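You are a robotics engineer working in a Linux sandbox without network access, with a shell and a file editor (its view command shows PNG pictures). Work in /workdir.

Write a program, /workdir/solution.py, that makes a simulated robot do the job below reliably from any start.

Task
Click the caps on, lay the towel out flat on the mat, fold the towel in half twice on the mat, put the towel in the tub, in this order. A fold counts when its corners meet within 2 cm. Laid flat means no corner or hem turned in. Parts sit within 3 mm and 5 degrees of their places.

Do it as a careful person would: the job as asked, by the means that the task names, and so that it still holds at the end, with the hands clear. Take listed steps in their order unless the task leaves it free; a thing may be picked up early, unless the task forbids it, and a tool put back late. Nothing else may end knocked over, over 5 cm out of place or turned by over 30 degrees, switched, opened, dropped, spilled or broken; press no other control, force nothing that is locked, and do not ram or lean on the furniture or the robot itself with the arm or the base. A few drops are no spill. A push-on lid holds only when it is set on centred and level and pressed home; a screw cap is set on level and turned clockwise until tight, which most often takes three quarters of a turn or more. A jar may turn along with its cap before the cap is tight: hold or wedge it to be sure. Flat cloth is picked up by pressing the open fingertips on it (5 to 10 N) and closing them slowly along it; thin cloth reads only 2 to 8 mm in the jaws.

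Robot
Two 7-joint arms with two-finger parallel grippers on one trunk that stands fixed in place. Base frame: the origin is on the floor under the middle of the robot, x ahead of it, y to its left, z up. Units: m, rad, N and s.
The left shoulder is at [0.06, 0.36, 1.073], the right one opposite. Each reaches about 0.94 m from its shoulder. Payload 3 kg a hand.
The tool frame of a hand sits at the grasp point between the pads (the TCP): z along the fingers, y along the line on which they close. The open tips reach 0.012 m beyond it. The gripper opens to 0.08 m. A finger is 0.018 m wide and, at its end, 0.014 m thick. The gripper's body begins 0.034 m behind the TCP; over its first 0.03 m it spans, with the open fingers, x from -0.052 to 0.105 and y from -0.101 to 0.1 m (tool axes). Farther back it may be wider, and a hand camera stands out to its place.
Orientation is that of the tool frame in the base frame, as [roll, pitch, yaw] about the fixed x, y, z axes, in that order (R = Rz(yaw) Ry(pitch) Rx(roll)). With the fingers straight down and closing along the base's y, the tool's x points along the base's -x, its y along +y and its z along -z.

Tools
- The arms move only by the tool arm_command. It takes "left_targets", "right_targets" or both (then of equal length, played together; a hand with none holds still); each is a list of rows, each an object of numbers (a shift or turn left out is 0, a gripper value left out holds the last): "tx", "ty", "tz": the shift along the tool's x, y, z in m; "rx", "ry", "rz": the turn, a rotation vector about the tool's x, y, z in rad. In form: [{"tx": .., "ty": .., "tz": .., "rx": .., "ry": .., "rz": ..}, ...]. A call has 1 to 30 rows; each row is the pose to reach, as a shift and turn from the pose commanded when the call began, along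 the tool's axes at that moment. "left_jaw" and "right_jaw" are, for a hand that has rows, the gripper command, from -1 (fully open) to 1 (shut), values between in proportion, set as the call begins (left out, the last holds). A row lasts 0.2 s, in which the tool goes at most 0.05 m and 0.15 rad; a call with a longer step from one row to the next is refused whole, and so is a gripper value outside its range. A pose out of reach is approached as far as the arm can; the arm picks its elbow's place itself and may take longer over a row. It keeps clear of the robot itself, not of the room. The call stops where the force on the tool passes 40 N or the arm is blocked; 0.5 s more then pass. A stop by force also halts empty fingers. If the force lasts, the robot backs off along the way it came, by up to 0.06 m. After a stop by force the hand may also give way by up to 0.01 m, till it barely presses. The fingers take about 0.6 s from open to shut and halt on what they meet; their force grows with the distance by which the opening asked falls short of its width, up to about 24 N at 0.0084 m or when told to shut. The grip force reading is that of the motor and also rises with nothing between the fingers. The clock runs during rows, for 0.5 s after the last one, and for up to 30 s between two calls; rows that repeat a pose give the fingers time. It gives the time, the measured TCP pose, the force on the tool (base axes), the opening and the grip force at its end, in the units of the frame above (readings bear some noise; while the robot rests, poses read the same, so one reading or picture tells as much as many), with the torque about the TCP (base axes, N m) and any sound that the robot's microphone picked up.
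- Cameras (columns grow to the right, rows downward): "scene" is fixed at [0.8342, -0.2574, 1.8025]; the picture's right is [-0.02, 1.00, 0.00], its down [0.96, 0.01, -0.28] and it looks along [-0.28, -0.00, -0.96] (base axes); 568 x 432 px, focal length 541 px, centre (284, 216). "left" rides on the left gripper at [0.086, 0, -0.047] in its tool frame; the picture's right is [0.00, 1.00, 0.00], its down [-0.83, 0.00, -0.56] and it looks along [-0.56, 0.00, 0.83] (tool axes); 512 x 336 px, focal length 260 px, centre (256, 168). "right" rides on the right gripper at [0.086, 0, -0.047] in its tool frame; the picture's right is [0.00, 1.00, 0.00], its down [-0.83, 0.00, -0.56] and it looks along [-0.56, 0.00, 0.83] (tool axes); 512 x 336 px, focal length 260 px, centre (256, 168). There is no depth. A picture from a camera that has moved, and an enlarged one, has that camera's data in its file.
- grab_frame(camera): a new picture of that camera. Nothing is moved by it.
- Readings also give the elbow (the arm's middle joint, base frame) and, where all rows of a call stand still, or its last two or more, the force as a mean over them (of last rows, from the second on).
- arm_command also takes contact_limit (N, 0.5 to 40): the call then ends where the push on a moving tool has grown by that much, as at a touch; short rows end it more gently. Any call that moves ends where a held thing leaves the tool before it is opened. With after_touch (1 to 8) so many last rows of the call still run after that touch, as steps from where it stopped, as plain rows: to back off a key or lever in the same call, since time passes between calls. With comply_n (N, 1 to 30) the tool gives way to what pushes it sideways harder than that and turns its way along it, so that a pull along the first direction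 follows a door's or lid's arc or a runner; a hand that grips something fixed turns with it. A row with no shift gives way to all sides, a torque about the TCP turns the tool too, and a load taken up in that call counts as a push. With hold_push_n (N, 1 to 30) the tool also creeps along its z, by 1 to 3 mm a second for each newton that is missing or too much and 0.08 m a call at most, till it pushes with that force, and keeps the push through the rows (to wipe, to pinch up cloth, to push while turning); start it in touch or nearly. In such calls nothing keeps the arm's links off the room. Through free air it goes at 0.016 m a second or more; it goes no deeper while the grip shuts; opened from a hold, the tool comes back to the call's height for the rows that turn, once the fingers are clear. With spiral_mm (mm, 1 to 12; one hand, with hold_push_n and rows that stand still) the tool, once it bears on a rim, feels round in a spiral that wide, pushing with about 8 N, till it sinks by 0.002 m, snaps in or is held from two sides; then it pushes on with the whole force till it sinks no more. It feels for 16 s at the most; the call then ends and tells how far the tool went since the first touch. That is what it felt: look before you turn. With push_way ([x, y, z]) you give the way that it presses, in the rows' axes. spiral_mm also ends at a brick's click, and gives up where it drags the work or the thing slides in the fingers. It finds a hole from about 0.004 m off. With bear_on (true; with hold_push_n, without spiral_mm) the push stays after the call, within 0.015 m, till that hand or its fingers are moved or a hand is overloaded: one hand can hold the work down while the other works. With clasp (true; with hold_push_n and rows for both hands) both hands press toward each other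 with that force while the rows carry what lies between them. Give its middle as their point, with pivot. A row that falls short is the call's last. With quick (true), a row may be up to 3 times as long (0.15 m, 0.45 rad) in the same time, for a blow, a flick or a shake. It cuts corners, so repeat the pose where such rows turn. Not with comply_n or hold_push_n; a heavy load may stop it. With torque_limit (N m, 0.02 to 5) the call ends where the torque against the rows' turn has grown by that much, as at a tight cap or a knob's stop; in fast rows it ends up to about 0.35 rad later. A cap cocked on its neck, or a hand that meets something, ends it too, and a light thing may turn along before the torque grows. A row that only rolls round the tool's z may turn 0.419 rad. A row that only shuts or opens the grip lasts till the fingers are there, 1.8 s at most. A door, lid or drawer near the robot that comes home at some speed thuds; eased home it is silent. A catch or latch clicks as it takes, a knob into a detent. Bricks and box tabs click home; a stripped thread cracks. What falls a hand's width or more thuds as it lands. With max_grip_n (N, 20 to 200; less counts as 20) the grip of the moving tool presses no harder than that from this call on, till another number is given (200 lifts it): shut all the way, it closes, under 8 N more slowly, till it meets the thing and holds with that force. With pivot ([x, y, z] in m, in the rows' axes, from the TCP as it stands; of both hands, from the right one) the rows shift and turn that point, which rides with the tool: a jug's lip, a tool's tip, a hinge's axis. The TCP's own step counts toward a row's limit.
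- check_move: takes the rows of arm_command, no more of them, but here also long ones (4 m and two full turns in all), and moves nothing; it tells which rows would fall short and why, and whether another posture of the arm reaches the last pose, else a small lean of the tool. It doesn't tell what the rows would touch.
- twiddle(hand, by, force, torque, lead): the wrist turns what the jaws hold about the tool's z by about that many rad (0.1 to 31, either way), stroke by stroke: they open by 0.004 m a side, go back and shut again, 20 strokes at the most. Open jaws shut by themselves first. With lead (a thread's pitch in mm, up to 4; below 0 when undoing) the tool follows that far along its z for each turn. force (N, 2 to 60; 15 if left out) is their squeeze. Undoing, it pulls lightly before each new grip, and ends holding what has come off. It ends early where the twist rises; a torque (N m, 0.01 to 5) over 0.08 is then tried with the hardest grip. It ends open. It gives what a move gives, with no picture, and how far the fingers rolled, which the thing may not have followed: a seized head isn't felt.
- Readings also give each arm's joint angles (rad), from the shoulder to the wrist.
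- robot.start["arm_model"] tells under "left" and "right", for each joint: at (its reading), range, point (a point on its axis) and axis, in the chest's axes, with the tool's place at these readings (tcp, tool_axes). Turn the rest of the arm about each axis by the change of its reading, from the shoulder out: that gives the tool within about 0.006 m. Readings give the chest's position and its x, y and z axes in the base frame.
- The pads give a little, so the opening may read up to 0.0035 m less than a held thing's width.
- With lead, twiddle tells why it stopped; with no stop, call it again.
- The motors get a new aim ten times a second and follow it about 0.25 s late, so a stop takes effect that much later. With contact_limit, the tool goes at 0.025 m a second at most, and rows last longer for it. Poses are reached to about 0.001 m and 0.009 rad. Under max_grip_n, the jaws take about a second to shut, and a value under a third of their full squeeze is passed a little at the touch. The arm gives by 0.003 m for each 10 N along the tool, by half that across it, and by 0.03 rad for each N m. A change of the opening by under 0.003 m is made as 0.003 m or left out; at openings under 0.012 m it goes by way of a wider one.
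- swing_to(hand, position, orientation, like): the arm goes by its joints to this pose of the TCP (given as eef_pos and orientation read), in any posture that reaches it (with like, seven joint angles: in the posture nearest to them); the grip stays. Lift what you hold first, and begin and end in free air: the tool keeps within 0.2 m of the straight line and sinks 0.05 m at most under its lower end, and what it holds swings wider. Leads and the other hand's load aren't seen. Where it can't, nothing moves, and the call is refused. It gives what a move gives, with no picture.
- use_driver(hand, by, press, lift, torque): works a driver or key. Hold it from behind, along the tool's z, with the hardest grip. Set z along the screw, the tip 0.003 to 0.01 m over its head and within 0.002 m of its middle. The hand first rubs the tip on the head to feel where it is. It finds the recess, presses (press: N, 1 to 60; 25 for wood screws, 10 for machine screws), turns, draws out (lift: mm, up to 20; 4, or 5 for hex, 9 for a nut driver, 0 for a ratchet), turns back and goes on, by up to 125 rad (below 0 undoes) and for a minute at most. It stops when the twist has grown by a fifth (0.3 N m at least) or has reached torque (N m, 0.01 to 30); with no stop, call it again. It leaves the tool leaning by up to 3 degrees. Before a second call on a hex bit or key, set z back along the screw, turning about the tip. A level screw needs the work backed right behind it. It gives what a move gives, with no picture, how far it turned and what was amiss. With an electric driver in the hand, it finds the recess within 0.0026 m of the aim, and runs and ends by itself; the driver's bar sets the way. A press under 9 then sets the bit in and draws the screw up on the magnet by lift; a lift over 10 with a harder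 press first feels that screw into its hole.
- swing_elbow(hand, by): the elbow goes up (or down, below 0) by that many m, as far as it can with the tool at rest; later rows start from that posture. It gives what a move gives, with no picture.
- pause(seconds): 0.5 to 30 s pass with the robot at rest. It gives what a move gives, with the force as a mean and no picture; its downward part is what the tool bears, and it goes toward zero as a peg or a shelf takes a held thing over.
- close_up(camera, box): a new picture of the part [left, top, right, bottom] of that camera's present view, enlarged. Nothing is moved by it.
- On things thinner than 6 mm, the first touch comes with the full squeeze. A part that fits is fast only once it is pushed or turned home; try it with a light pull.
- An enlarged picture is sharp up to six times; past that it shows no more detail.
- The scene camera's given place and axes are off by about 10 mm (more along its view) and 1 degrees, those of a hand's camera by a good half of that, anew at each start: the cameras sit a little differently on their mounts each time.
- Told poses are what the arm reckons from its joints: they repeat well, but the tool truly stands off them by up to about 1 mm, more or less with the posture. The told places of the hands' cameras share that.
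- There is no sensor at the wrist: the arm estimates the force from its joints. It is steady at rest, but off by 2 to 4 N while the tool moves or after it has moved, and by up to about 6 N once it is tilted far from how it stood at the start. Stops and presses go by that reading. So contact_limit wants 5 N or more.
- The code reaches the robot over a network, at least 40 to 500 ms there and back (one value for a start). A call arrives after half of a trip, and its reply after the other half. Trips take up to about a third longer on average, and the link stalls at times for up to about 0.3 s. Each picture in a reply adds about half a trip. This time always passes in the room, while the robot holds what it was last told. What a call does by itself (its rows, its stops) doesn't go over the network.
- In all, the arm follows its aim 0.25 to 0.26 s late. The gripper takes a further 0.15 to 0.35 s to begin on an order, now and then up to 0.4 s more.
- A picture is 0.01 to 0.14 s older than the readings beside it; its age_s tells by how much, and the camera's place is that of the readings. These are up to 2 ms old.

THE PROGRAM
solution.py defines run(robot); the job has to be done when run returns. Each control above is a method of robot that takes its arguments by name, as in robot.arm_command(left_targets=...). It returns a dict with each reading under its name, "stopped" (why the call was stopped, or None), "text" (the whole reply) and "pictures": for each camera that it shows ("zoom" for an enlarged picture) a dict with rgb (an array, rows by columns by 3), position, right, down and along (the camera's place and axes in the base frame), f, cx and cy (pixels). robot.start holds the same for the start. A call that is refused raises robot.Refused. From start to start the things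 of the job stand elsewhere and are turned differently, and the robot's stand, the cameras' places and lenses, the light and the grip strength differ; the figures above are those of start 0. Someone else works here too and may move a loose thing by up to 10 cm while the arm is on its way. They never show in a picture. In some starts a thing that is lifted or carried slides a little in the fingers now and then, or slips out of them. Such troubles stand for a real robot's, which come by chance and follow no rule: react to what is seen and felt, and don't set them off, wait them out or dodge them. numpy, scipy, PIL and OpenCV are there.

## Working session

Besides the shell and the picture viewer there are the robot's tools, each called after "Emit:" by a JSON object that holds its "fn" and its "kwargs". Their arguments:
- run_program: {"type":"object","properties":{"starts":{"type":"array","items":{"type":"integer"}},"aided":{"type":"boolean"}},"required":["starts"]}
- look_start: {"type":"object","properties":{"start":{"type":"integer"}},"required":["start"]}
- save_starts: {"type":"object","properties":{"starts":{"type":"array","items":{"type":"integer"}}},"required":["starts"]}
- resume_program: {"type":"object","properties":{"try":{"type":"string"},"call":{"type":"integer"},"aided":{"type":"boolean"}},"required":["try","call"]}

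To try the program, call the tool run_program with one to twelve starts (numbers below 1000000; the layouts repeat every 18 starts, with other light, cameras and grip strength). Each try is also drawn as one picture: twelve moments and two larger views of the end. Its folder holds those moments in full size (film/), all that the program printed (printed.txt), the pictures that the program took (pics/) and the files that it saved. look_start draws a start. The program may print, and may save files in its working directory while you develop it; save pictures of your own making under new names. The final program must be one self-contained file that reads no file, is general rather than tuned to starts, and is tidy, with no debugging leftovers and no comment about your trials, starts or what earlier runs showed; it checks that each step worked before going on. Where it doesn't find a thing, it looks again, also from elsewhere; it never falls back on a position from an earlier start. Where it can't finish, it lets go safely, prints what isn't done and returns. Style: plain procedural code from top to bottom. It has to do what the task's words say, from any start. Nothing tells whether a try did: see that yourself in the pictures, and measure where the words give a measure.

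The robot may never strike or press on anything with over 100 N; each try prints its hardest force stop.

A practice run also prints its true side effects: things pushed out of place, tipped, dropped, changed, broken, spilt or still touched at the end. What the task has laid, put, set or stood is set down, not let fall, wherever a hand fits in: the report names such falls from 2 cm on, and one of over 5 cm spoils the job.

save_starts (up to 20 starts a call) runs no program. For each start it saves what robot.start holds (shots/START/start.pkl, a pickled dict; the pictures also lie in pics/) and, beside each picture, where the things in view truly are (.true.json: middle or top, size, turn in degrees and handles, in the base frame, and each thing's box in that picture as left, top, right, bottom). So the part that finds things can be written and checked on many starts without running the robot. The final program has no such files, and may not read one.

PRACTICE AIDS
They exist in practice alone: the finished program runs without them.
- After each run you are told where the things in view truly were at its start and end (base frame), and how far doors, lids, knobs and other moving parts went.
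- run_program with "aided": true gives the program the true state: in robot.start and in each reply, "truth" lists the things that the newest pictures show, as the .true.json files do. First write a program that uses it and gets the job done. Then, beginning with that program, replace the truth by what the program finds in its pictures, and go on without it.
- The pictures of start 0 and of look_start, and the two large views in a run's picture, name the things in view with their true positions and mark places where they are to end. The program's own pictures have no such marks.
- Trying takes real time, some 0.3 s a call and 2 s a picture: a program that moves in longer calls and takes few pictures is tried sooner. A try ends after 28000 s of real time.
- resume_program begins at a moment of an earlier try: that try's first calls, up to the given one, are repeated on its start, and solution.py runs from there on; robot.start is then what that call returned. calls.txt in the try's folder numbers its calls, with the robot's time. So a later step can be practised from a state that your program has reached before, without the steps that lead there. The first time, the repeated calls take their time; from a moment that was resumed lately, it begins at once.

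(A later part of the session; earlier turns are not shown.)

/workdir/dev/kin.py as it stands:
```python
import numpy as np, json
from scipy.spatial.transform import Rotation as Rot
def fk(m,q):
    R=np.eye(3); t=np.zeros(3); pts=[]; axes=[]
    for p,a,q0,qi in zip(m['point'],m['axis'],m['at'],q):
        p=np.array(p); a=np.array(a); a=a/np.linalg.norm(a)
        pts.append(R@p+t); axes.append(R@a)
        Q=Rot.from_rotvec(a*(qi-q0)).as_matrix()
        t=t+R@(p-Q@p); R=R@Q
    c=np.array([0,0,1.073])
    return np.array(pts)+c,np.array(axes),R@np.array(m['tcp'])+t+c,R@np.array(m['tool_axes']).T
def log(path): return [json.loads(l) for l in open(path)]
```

```bash
cd /workdir; cat src/a_base.py; cat dev/dev.py; cat dev/mk.sh; cat dev/x5.py; ls runs/008_start1/pics
```

```text
"""Click the port caps on, lay the towel flat on the mat, fold it twice and put it in the tub.

A hand's pose is [x, y, z, yaw, lean_x, lean_y]: the TCP, the turn about the vertical (0: closing
along y, camera on the robot's side) and how far the fingers lean toward +x and +y (rad).
"""
import itertools
from types import SimpleNamespace

import cv2
import numpy as np
from scipy.optimize import least_squares
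from scipy.spatial.transform import Rotation

TABLE = 0.74
MAT_TOP = 0.741
MAT_SIDE = 0.36
TIP = 0.012                     # the fingertips reach this far beyond the TCP
SIDES = ("left", "right")
OTHER = {"left": "right", "right": "left"}
SHOULDER = {"left": np.array([0.06, 0.36, 1.073]), "right": np.array([0.06, -0.36, 1.073])}
FINGERS_DOWN = np.diag([-1.0, 1.0, -1.0])

# The bench around the mat's middle, as boxes (x from, x to, y from, y to, top).
BENCH = np.array([
    [-2.0, 2.0, -1.0, -0.395, 3.0],         # wall
    [-0.35, 1.0, 0.555, 1.5, 0.88],         # side counter
    [-0.15, 0.6, 0.585, 1.5, 0.96],         # things on the counter
    [0.05, 0.6, 0.61, 1.5, 1.22],           # press
    [0.33, 0.7, -0.21, 0.21, 1.01],         # leaflet
    [0.22, 0.27, -0.165, -0.115, 0.815],    # filter bell
    [0.22, 0.29, -0.09, 0.06, 0.78],        # filter base
    [0.245, 0.265, -0.025, -0.005, 0.867],  # its stem
    [0.22, 0.25, 0.085, 0.115, 0.79],       # new screen
    [0.235, 0.265, 0.145, 0.175, 0.79],     # burnt screen
    [0.26, 0.30, 0.20, 0.24, 0.751],        # screen retainer
    [0.135, 0.225, -0.33, -0.21, 0.77],     # scrap tray
])

W = SimpleNamespace()           # the robot, its last readings and what has been found so far


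class Unfinished(Exception):
    """A step could not be done."""


# ---------------------------------------------------------------- geometry

def unit(v):
    v = np.asarray(v, float)
    return v / max(np.linalg.norm(v), 1e-9)


def heading(v):
    return float(np.arctan2(v[1], v[0]))


def toward(angle):
    return np.array([np.cos(angle), np.sin(angle)])


def left_of(v):
    return np.array([-v[1], v[0]])


def wrap(angle, period=2 * np.pi):
    return (angle + period / 2) % period - period / 2


def pose_at(xy, z, yaw=0.0, lean=(0.0, 0.0)):
    return np.array([xy[0], xy[1], z, yaw, lean[0], lean[1]], float)


def raised(pose, by):
    return pose + [0, 0, by, 0, 0, 0]


def axes_of(pose):
    c, s = np.cos(pose[3]), np.sin(pose[3])
    turn = np.array([[c, -s, 0], [s, c, 0], [0, 0, 1]])
    return cv2.Rodrigues(np.array([pose[5], -pose[4], 0.0]))[0] @ turn @ FINGERS_DOWN


# ---------------------------------------------------------------- room for the arms

def hand_balls(gap):
    """Balls (x, y, z, radius) in tool axes that cover the hand."""
    balls = [(x, y, z, 0.008) for x in (-0.018, 0.018) for y in np.linspace(-0.093, 0.093, 11)
             for z in (-0.042, -0.09)]
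    balls += [(-0.044, y, z, 0.008) for y in (-0.01, 0.01) for z in (-0.046, -0.07)]
    balls += [(0.09, 0, -0.054, 0.02), (0.055, 0, -0.068, 0.012), (0, 0, -0.13, 0.048)]
    balls += [(0, way * (gap / 2 + out), z, 0.009) for way in (-1, 1)
              for out, z in ((0.006, 0.002), (0.008, -0.012), (0.016, -0.027))]
    return np.array(balls)


def arm_balls(side, pose, gap):
    """Balls that cover the arm, elbow up, and how far the pose is from the arm's limits."""
    axes = axes_of(pose)
    along = axes[:, 2]
    flange = pose[:3] - 0.207 * along
    shoulder = SHOULDER[side]
    forearm = unit(unit(flange - shoulder) - [0, 0, 0.4])
    for _ in range(4):
        back = -unit(forearm - (forearm @ along) * along)
        wrist = flange + 0.088 * back
        span = np.linalg.norm(wrist - shoulder)
        out = (wrist - shoulder) / span
        up = unit(np.array([0, 0, 1.0]) - out[2] * out)
        cosine = np.clip((0.327 ** 2 + span ** 2 - 0.393 ** 2) / (2 * 0.327 * span), -1, 1)
        elbow = shoulder + 0.327 * (cosine * out + np.sqrt(1 - cosine ** 2) * up)
        lower = unit(wrist - elbow)
        forearm = 0.978 * lower - 0.21 * unit(up - (up @ lower) * lower)
    inward = -1 if side == "left" else 1
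    across = inward * np.cross(along, back)
    last_joint = -inward * np.arctan2(np.cross(axes[:, 0], back) @ along, axes[:, 0] @ back)
    guess = inward * (heading(pose[:2] - shoulder[:2]) - pose[3])
    last_joint = guess + wrap(last_joint - guess)
    bend = np.arccos(np.clip(forearm @ along, -1, 1))
    slack = min(0.712 - span, span - 0.26, 0.1 * (1.95 - last_joint), 0.1 * (last_joint + 3.5),
                0.1 * (bend - 0.15))
    hinge = np.cross(up, out)
    hand = hand_balls(gap)
    links = [(*flange, 0.05), (*(flange - 0.05 * along), 0.048), (*wrist, 0.06),
             (*(wrist + 0.075 * across), 0.055),
             (*(wrist - 0.12 * forearm + 0.07 * across), 0.04),
             (*(wrist - 0.24 * forearm), 0.065),
             (*(elbow + 0.065 * hinge), 0.065), (*(elbow - 0.065 * hinge), 0.065)]
    return np.vstack([np.c_[pose[:3] + hand[:, :3] @ axes.T, hand[:, 3]], links]), slack


def box_gap(balls, boxes):
    """Least distance between balls and boxes that stand up from the floor."""
    p = balls[:, None, :]
    d = np.stack([np.maximum(boxes[:, 0] - p[..., 0], p[..., 0] - boxes[:, 1]),
                  np.maximum(boxes[:, 2] - p[..., 1], p[..., 1] - boxes[:, 3]),
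                  p[..., 2] - boxes[:, 4]], -1)
    outside = np.linalg.norm(np.maximum(d, 0), axis=-1) + np.minimum(d.max(-1), 0)
    return float((outside - p[..., 3]).min())


def room(side, pose, gap=0.0, ignore=()):
    """The smallest margin (m) that the arm has at a pose, to the room and to its own limits."""
    balls, slack = arm_balls(side, pose, gap)
    margin = min(slack + 0.01, box_gap(balls - [*W.mat, 0, 0], BENCH))
    for name, (middle, yaw, boxes) in W.things.items():
        if name not in ignore:
            local = (balls[:, :2] - middle) @ np.array([toward(yaw), left_of(toward(yaw))]).T
            margin = min(margin, box_gap(np.c_[local, balls[:, 2:]], boxes))
    return margin


def room_between(left, right):
    """The least distance between the two arms."""
    a, b = arm_balls("left", left, 0.05)[0], arm_balls("right", right, 0.05)[0]
    apart = np.linalg.norm(a[:, None, :3] - b[None, :, :3], axis=-1)
    return float((apart - a[:, None, 3] - b[None, :, 3]).min())


def within_reach(side, pose):
    """The pose, leaned away from the shoulder as far as is needed to reach it."""
    out = unit(pose[:2] - SHOULDER[side][:2])
    for angle in np.arange(0, 1.2, 0.05):
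        leaned = pose + [0, 0, 0, 0, *(angle * out)]
        flange = leaned[:3] - 0.207 * axes_of(leaned)[:, 2]
        if np.linalg.norm(flange - SHOULDER[side]) < 0.68 or arm_balls(side, leaned, 0)[1] > 0.005:
            break
    return leaned


# ---------------------------------------------------------------- motion

def call(control, **arguments):
    reply = getattr(W.robot, control)(**arguments)
    W.now.update(reply)
    return reply


def measured(side):
    axes = Rotation.from_euler("xyz", W.now[side + "_orientation"]).as_matrix()
    return np.array(W.now[side + "_eef_pos"]), axes


def pose_of(side):
    position, axes = measured(side)
    lean = unit(axes[:2, 2]) * np.arccos(np.clip(-axes[2, 2], -1, 1))
    upright = axes_of(pose_at((0, 0), 0, 0, lean)) @ FINGERS_DOWN
    yaw = heading(-(upright.T @ axes)[:, 0])
    inward = -1 if side == "left" else 1
    guess = heading(position - SHOULDER[side]) - inward * W.now[side + "_joint angles"][6]
    return np.array([*position, guess + wrap(yaw - guess), *lean])


def opening(side):
    return W.now[side + "_finger_gap"]


def jaw_value(gap):
    return float(np.clip(1 - gap / 0.04, -1, 1))


def row_to(origin, pose):
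    position, axes = origin
    shift = axes.T @ (pose[:3] - position)
    turn = Rotation.from_matrix(axes.T @ axes_of(pose)).as_rotvec()
    return dict(zip(("tx", "ty", "tz", "rx", "ry", "rz"), map(float, (*shift, *turn))))


def move(ways, step=0.045, gaps=None, rest=0, **options):
    """Take hands through their poses together ({side: poses}); returns why it stopped, if it did."""
    ways = {side: np.vstack([pose_of(side), poses]) for side, poses in ways.items()}
    legs = np.diff(np.stack(list(ways.values())), axis=1)
    cost = np.maximum(np.linalg.norm(legs[..., :3], axis=-1) / step,
                      np.linalg.norm(legs[..., 3:], axis=-1) / 0.13).max(0) + 1e-6
    knots = np.r_[0, np.cumsum(cost)]
    times = np.linspace(0, knots[-1], int(np.ceil(knots[-1])) + 1)[1:]
    times = np.r_[times, [knots[-1]] * rest]
    paths = {side: np.stack([np.interp(times, knots, column) for column in way.T], 1)
             for side, way in ways.items()}
    origins = {side: measured(side) for side in ways}
    options.update({side + "_jaw": jaw_value(gap) for side, gap in (gaps or {}).items()})
    for first in range(0, len(times), 30):
        part = {side: path[first:first + 30] for side, path in paths.items()}
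        rows = {side + "_targets": [row_to(origins[side], pose) for pose in part[side]] for side in ways}
        stopped = call("arm_command", **rows, **options)["stopped"]
        if stopped:
            return stopped
        origins = {side: (part[side][-1, :3], axes_of(part[side][-1])) for side in ways}
    return None


def stand(sides, rows=1, gap=None, **options):
    """Keep hands where they are for some rows, with a new opening if one is given."""
    for side in sides:
        options[side + "_targets"] = [{"tz": 0.0}] * rows
        if gap is not None:
            options[side + "_jaw"] = jaw_value(gap)
    return call("arm_command", **options)


def travel(goals, gaps=None, height=0.90):
    """Take empty hands to their goals ({side: pose}) by a way that is clear of the room."""
    for tuck in (0.0, 0.05, 0.1):
        ways = {}
        for side, goal in goals.items():
            here = pose_of(side)
            near = np.linalg.norm(goal[:2] - here[:2]) < 0.08 and abs(goal[3] - here[3]) < 0.3
            level = max(here[2], goal[2]) if near else max(height, min(here[2], goal[2]))
            ends = [here.copy(), goal.copy()]
            for end in ends:
                end[2] = max(end[2], level)
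                end[:2] += tuck * unit(W.mat + [-0.08, 0.1 if side == "left" else -0.05] - end[:2])
            ways[side] = np.array([here, *(within_reach(side, end) for end in ends), goal])
        if all(room(side, a + (b - a) * t) > 0.004 for side, way in ways.items()
               for a, b in zip(way[:-1], way[1:]) for t in (0.15, 0.3, 0.45, 0.6, 0.75, 0.9)):
            break
    return move({side: way[1:] for side, way in ways.items()}, gaps=gaps)


def parking(side):
    """A pose from which the arm hides nothing on the mat and leaves the other arm its room."""
    if side == "left":
        return pose_at((0.42, max(W.mat[1] + 0.42, 0.2)), 1.05)
    return pose_at((0.44, min(W.mat[1] - 0.22, -0.37)), 1.02)


def park(*sides):
    away = {side: parking(side) for side in sides
            if np.linalg.norm(pose_of(side)[:3] - parking(side)[:3]) > 0.01}
    if away:
        travel(away)


# ---------------------------------------------------------------- cameras

def corrected(picture, error):
    """The picture's camera, with the error of its mount (turn, shift) taken into account."""
    axes = np.stack([picture["right"], picture["down"], picture["along"]], 1)
    return SimpleNamespace(rgb=picture["rgb"], told=picture, f=picture["f"],
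                           centre=np.array([picture["cx"], picture["cy"]]) - 0.5,
                           eye=picture["position"] + axes @ error[3:],
                           axes=axes @ cv2.Rodrigues(np.array(error[:3], float))[0])


def look(camera):
    return corrected(call("grab_frame", camera=camera)["pictures"][camera], W.error[camera])


def project(view, points):
    local = (np.asarray(points, float) - view.eye) @ view.axes
    return view.centre + view.f * local[..., :2] / np.maximum(local[..., 2:], 1e-3)


def on_plane(view, pixels, z):
    flat = (np.asarray(pixels, float) - view.centre) / view.f
    rays = np.concatenate([flat, np.ones_like(flat[..., :1])], -1) @ view.axes.T
    return view.eye[:2] + rays[..., :2] * (z - view.eye[2]) / np.minimum(rays[..., 2:], -1e-3)


def from_above(view, image, corner, size, z, cell):
    """An image of the view laid onto the plane at z: rows run along x, columns along y."""
    x, y = np.meshgrid(*(corner[i] + np.arange(0, size[i], cell) for i in (0, 1)), indexing="ij")
    pixels = project(view, np.stack([x, y, np.full_like(x, z)], -1)).astype(np.float32)
    return cv2.remap(image, pixels[..., 0], pixels[..., 1], cv2.INTER_LINEAR)


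def channels(view):
    smooth = cv2.GaussianBlur(view.rgb.astype(np.float32), (0, 0), 0.7)
    return smooth[..., 0], smooth[..., 1], smooth[..., 2]


def contours_of(mask, least=0):
    found = cv2.findContours(mask.astype(np.uint8), cv2.RETR_EXTERNAL, cv2.CHAIN_APPROX_NONE)[0]
    return sorted((c[:, 0] for c in found if cv2.contourArea(c) > least), key=cv2.contourArea, reverse=True)


def looking(side, target, yaw, distance, slant):
    """The pose from which the hand's camera sees a point, looking `slant` off the vertical."""
    pose = pose_at(target, 0, yaw, (slant - 0.597) * toward(yaw))
    sight = np.r_[np.sin(slant) * toward(yaw), -np.cos(slant)]
    pose[:3] = np.r_[target[:2], TABLE] - distance * sight - axes_of(pose) @ [0.086, 0, -0.047]
    return pose


# ---------------------------------------------------------------- the mat, and the cameras' true places

def greenness(view):
    r, g, b = channels(view)
    return np.where(g > 0.93 * b, (g - r) / (g + r + 10), 0).astype(np.float32)


def rough_mat(views):
    """The middle of the square that holds the most green, or None."""
    corner, cell = np.array([0.1, -1.0]), 0.004
    green = np.max([from_above(view, greenness(view), corner, (1.0, 1.6), MAT_TOP, cell) > 0.16
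                    for view in views], 0)
    cover = cv2.blur(green.astype(np.float32), (int(MAT_SIDE / cell),) * 2, borderType=cv2.BORDER_CONSTANT)
    if cover.max() < 0.4:
        return None
    return corner + cell * np.argwhere(cover > cover.max() - 0.01).mean(0)


def mat_edge(view):
    """Pixels on the outline of the mat."""
    green = cv2.resize(greenness(view), None, fx=2, fy=2)
    level = 0.5 * (np.median(green[green > 0.16]) + np.median(green[abs(green) < 0.1]))
    outline = contours_of(green > level)[0][::6] / 2 - 0.25
    inside = (outline > 2).all(1) & (outline < np.array(view.rgb.shape[1::-1]) - 3).all(1)
    return outline[inside]


def fit_cameras(views):
    """Fit the mat's place and the hand cameras' mounts to the mat's outline in all views."""
    edges = [(SIDES.index(side), view.told, mat_edge(view)) for side, view in views]

    def misfit(x):
        parts = [x[2:3] / 0.002, x[3:] / np.tile([0.02] * 3 + [0.01] * 3, 2) * 0.3]
        for index, told, pixels in edges:
            view = corrected(told, x[3 + 6 * index:9 + 6 * index])
            points = on_plane(view, pixels, MAT_TOP)
            local = (points - x[:2]) @ np.array([toward(x[2]), left_of(toward(x[2]))]).T
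            distance = np.hypot(np.linalg.norm(points - view.eye[:2], axis=1), view.eye[2] - MAT_TOP)
            parts.append((abs(local).max(1) - MAT_SIDE / 2) * view.f / distance)
        return np.concatenate(parts)

    x = np.r_[W.mat, 0, W.error["left"], W.error["right"]]
    for scale in (10, 3, 1, 0.5):
        x = least_squares(misfit, x, loss="cauchy", f_scale=scale, x_scale=0.01, max_nfev=25).x
    W.mat, W.error["left"], W.error["right"] = x[:2], x[3:9], x[9:]
    return np.mean(abs(misfit(x)) < 1)


def find_mat():
    views = [corrected(W.robot.start["pictures"][name], W.error[name]) for name in W.error]
    W.mat = rough_mat(views)
    if W.mat is None:
        move({side: pose_at((0.42, SHOULDER[side][1] * 0.9), 1.12) for side in SIDES})
        W.mat = rough_mat([look(name) for name in W.error])
    if W.mat is None:
        raise Unfinished("the mat was not found")
    sights = {"left": [((-0.05, 0.06), -1.5, 0.40), ((-0.08, 0.08), -0.8, 0.36), ((-0.13, 0.14), 0.3, 0.2)],
              "right": [((-0.05, -0.03), 0.0, 0.42), ((-0.10, 0.02), 1.2, 0.30), ((-0.12, -0.13), -1.2, 0.2)]}
    views = []
    for side in SIDES:
        for index, (offset, yaw, distance) in enumerate(sights[side]):
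            goals = {side: within_reach(side, looking(side, W.mat + offset, yaw, distance, 0.5))}
            if index == 0:
                goals[OTHER[side]] = parking(OTHER[side])
            travel(goals)
            views.append((side, look(side)))
    if fit_cameras(views) < 0.5:
        raise Unfinished("the mat's outline does not fit the pictures")


def begin(robot):
    W.robot, W.now, W.things = robot, dict(robot.start), {}
    W.error = {name: np.zeros(6) for name in ("scene", *SIDES)}


def enlarged(side, view, points, margin):
    """A close-up of the part of a hand camera's view that holds the points."""
    pixels = project(view, points)
    size = np.array(view.rgb.shape[1::-1])
    low = np.clip(pixels.min(0) - margin, 0, size - 40)
    high = np.clip(pixels.max(0) + margin, low + 40, size)
    reply = call("close_up", camera=side, box=[int(v) for v in (*low, *high)])
    return corrected(reply["pictures"]["zoom"], W.error[side])

# ---------------------------------------------------------------- development only
import time, json, pickle, os
np.set_printoptions(precision=4, suppress=True, linewidth=200)
class Log:
    def __init__(self, robot):
        self.r = robot; self.start = robot.start; self.Refused = robot.Refused; self.n = 0
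        self.put('start', {}, robot.start)
    def put(self, name, kw, r):
        with open('log.jsonl', 'a') as f:
            f.write(json.dumps({'n': self.n, 'call': name, 'kw': kw, 'r': {k: v for k, v in r.items() if k not in ('pictures', 'text')}}, default=lambda o: np.asarray(o).tolist()) + '\n')
        odd = [f'{k}: {v}' for k, v in r.items() if 'reach' in k or 'short' in k]
        if name != 'check_move' and ((r.get('stopped') and 'contact_limit' not in kw) or odd): say('ODD', r.get('stopped'), odd)
    def __getattr__(self, name):
        def f(**kw):
            r = getattr(self.r, name)(**kw); self.n += 1; self.put(name, kw, r); return r
        return f
def say(*a):
    with open('notes.txt', 'a') as f:
        print('[%d %.0fs]' % (getattr(getattr(W, 'robot', None), 'n', 0), getattr(W, 'now', {}).get('t', 0)), *a, file=f)
def thing(name):
    return [t for t in W.now.get('truth', []) if t['name'] == name]
def show(tag, side):
    say(tag, side, pose_of(side), 'F', W.now[side + '_contact_force'], 'gap', opening(side), W.now[side + '_finger_force'], 'stopped', W.now.get('stopped'))
def own(tag=''):
    t = thing('towel')
    say(tag, (np.round(np.array(t[0]['own_corners']) - [*W.mat, TABLE], 3).tolist(), t[0]['lies_open']) if t else None)
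def which():
    L = {0: 0.663, 1: 0.4811, 2: 0.4093, 3: 0.4069, 4: 0.5888, 5: 0.5664, 6: 0.5196, 7: 0.4851, 8: 0.4822, 9: 0.4817, 10: 0.5131, 11: 0.4842, 12: 0.6504, 13: 0.6041, 14: 0.4091, 15: 0.5896, 16: 0.6065, 17: 0.6792}
    return min(L, key=lambda s: abs(L[s] - W.robot.start['left_eef_pos'][0]))
def keep():
    pickle.dump({k: v for k, v in vars(W).items() if k not in ('robot', 'now')}, open('state.pkl', 'wb'))
#!/bin/bash
cd /workdir; cat src/[a-y]_*.py dev/dev.py "$@" > solution.py; python3 -m py_compile solution.py; date
def run(robot):
    begin(Log(robot)); t0 = time.time()
    M = np.array(thing('mat')[0]['top'])
    find_mat()
    say('mat err', W.mat - M[:2], 'L', W.error['left'], 'R', W.error['right'], time.time() - t0)
    keep()
    for off, yaw, d, sl in [((-0.05, -0.25), 0, 0.38, 0.3), ((-0.05, -0.27), -1.4, 0.33, 0.4)]:
        P = looking('right', W.mat + off, yaw, d, sl); say(P, room('right', P))
        travel({'right': P})
        v = look('right')
        enlarged('right', v, [[*(W.mat + o), 0.76] for o in [(-0.2, -0.38), (0.12, -0.38), (-0.2, -0.14), (0.12, -0.14)]], 5)
    print(os.getcwd(), os.path.exists('/workdir/dev/kin.py'), open('notes.txt').read())
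000_left.json
000_left.png
000_right.json
000_right.png
000_scene.json
000_scene.png
002_left.json
002_left.png
005_left.json
005_left.png
007_left.json
007_left.png
010_right.json
010_right.png
012_right.json
012_right.png
015_right.json
015_right.png
017_right.json
017_right.png
018_zoom.json
018_zoom.png
021_right.json
021_right.png
022_zoom.json
022_zoom.png
```

```bash
cd /workdir; cat dev/mont.py; python3 dev/mont.py 2 1.0 runs/008_start1/pics/017_right.png runs/008_start1/pics/021_right.png runs/008_start10/pics/017_right.png runs/008_start10/pics/021_right.png runs/008_start13/pics/017_right.png runs/008_start13/pics/021_right.png runs/008_start15/pics/017_right.png runs/008_start15/pics/021_right.png; python3 -c "
from PIL import Image
print(Image.open('runs/008_start1/pics/018_zoom.png').size)"; cat runs/008_start1/pics/018_zoom.json
```

```text
import sys, glob
from PIL import Image, ImageDraw
def mont(files,out,cols=3,scale=1.0):
    ims=[Image.open(f).convert('RGB') for f in files]
    w=max(i.width for i in ims); h=max(i.height for i in ims)
    w=int(w*scale); h=int(h*scale)
    rows=(len(ims)+cols-1)//cols
    M=Image.new('RGB',(w*cols,h*rows))
    for k,(i,f) in enumerate(zip(ims,files)):
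        i=i.resize((int(i.width*scale),int(i.height*scale)),Image.LANCZOS)
        d=ImageDraw.Draw(i); t='/'.join(f.split('/')[-3:]).replace('pics/','').replace('runs/','')
        d.rectangle([0,0,6*len(t)+4,12],fill=(0,0,0)); d.text((2,0),t,fill=(255,255,0))
        M.paste(i,(w*(k%cols),h*(k//cols)))
    M.save(out)
if __name__=='__main__':
    cols=int(sys.argv[1]); scale=float(sys.argv[2])
    mont(sys.argv[3:],'/workdir/pics/m.png',cols,scale)
(512, 336)
{"position": [0.3778, -0.4048, 1.1031], "right": [-0.0026, 1.0, -0.0004], "down": [0.9547, 0.0025, 0.2976], "along": [0.2976, 0.0004, -0.9547], "f": 381.2, "cx": 259.7, "cy": 173.1, "age_s": 0.03}
```

View /workdir/pics/m.png

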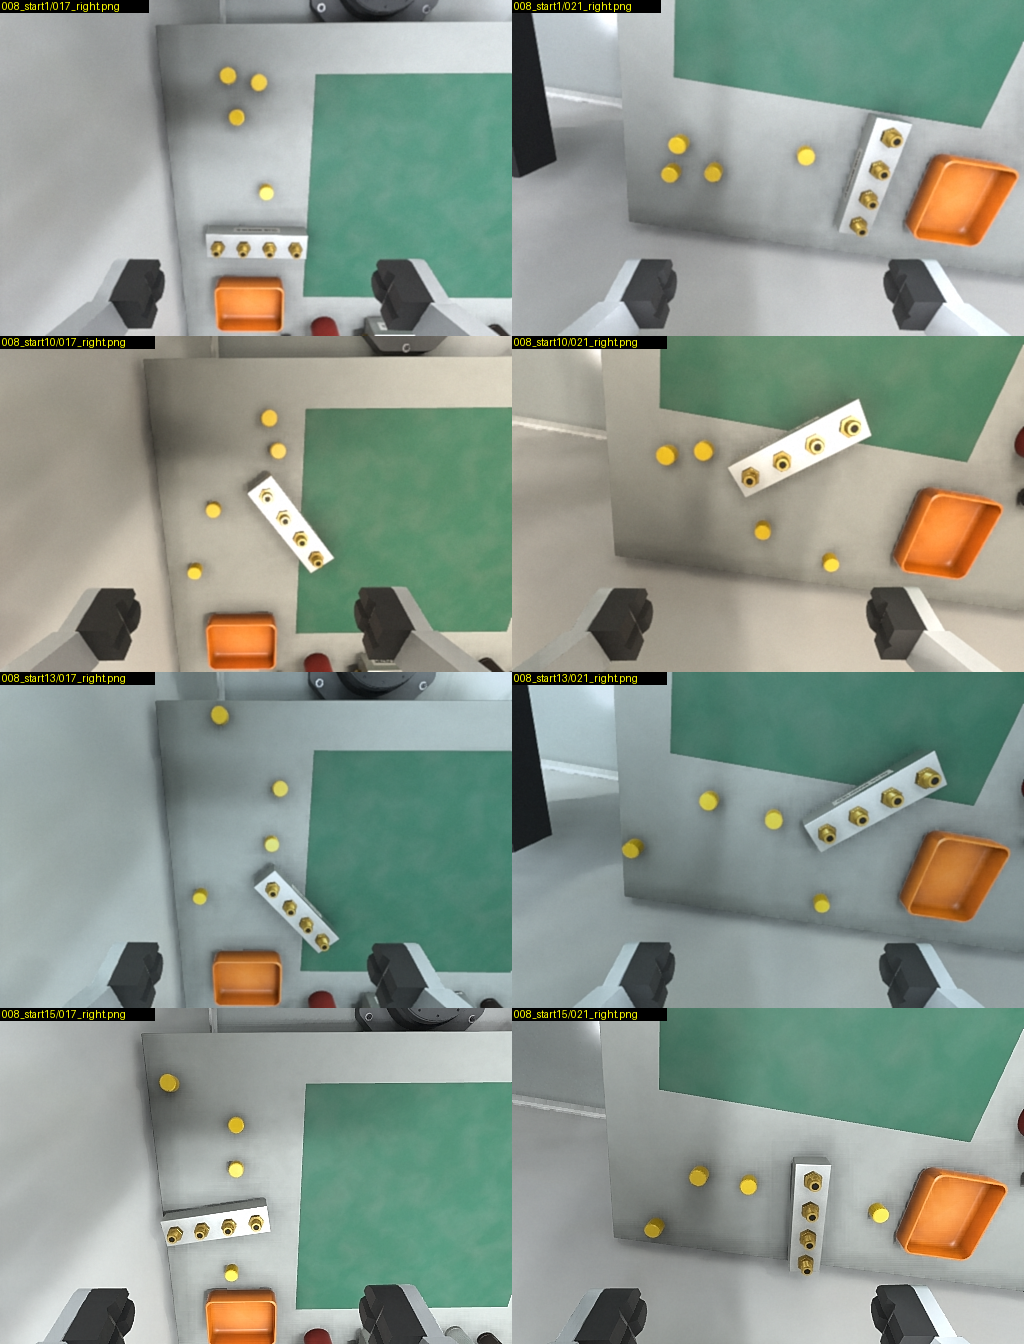

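```bash
cd /workdir; python3 dev/mont.py 2 1.3 runs/008_start1/pics/018_zoom.png runs/008_start1/pics/022_zoom.png runs/008_start10/pics/018_zoom.png runs/008_start13/pics/018_zoom.png runs/008_start13/pics/022_zoom.png runs/008_start15/pics/018_zoom.png; python3 - <<'E'
import json
for s in (1,10,13,15):
    for l in open(f'/workdir/runs/008_start{s}/log.jsonl'):
        d=json.loads(l)
        if d['n']==17 or (d['call']=='grab_frame' and d['n']>16):
            for t in d['r'].get('truth',[]):
                if t['name'] in ('glue manifold','yellow port cap'): print(s,t)
            break
E
```

```text
1 {'name': 'glue manifold', 'centre': [0.603, -0.413, 0.763], 'size': [0.15, 0.04, 0.047], 'yaw': -91.0, 'tilt': 0, 'foot_top_z': [0.74, 0.787]}
1 {'name': 'yellow port cap', 'centre': [0.523, -0.399, 0.749], 'size': [0.02, 0.02, 0.017], 'yaw': -16.0, 'tilt': 0, 'foot_top_z': [0.74, 0.757]}
1 {'name': 'yellow port cap', 'centre': [0.415, -0.439, 0.749], 'size': [0.02, 0.02, 0.017], 'yaw': 48.0, 'tilt': 0, 'foot_top_z': [0.74, 0.757]}
1 {'name': 'yellow port cap', 'centre': [0.362, -0.449, 0.749], 'size': [0.02, 0.02, 0.017], 'yaw': -148.0, 'tilt': 0, 'foot_top_z': [0.74, 0.757]}
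1 {'name': 'yellow port cap', 'centre': [0.371, -0.409, 0.749], 'size': [0.02, 0.02, 0.017], 'yaw': 178.0, 'tilt': 0, 'foot_top_z': [0.74, 0.757]}
10 {'name': 'glue manifold', 'centre': [0.615, -0.501, 0.764], 'size': [0.15, 0.04, 0.047], 'yaw': -143.0, 'tilt': 1, 'foot_top_z': [0.74, 0.789]}
10 {'name': 'yellow port cap', 'centre': [0.693, -0.644, 0.749], 'size': [0.02, 0.02, 0.017], 'yaw': -116.0, 'tilt': 0, 'foot_top_z': [0.74, 0.757]}
10 {'name': 'yellow port cap', 'centre': [0.513, -0.521, 0.749], 'size': [0.02, 0.02, 0.017], 'yaw': -1.0, 'tilt': 0, 'foot_top_z': [0.74, 0.757]}
10 {'name': 'yellow port cap', 'centre': [0.472, -0.533, 0.749], 'size': [0.02, 0.02, 0.017], 'yaw': -5.0, 'tilt': 0, 'foot_top_z': [0.74, 0.757]}
10 {'name': 'yellow port cap', 'centre': [0.595, -0.611, 0.749], 'size': [0.02, 0.02, 0.017], 'yaw': 43.0, 'tilt': 0, 'foot_top_z': [0.74, 0.757]}
13 {'name': 'glue manifold', 'centre': [0.59, -0.35, 0.764], 'size': [0.15, 0.04, 0.047], 'yaw': -138.0, 'tilt': 1, 'foot_top_z': [0.74, 0.789]}
13 {'name': 'yellow port cap', 'centre': [0.32, -0.457, 0.749], 'size': [0.02, 0.02, 0.017], 'yaw': -133.0, 'tilt': 0, 'foot_top_z': [0.74, 0.757]}
13 {'name': 'yellow port cap', 'centre': [0.409, -0.379, 0.749], 'size': [0.02, 0.02, 0.017], 'yaw': -95.0, 'tilt': 0, 'foot_top_z': [0.74, 0.757]}
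13 {'name': 'yellow port cap', 'centre': [0.572, -0.497, 0.749], 'size': [0.02, 0.02, 0.017], 'yaw': -169.0, 'tilt': 0, 'foot_top_z': [0.74, 0.757]}
13 {'name': 'yellow port cap', 'centre': [0.487, -0.389, 0.749], 'size': [0.02, 0.02, 0.017], 'yaw': -4.0, 'tilt': 0, 'foot_top_z': [0.74, 0.757]}
15 {'name': 'glue manifold', 'centre': [0.549, -0.657, 0.763], 'size': [0.15, 0.04, 0.047], 'yaw': 98.0, 'tilt': 0, 'foot_top_z': [0.74, 0.787]}
15 {'name': 'yellow port cap', 'centre': [0.64, -0.639, 0.749], 'size': [0.02, 0.02, 0.017], 'yaw': -30.0, 'tilt': 0, 'foot_top_z': [0.74, 0.757]}
15 {'name': 'yellow port cap', 'centre': [0.411, -0.626, 0.749], 'size': [0.02, 0.02, 0.017], 'yaw': -138.0, 'tilt': 0, 'foot_top_z': [0.74, 0.757]}
15 {'name': 'yellow port cap', 'centre': [0.359, -0.708, 0.749], 'size': [0.02, 0.02, 0.017], 'yaw': -63.0, 'tilt': 0, 'foot_top_z': [0.74, 0.757]}
15 {'name': 'yellow port cap', 'centre': [0.471, -0.627, 0.749], 'size': [0.02, 0.02, 0.017], 'yaw': 5.0, 'tilt': 0, 'foot_top_z': [0.74, 0.757]}
```

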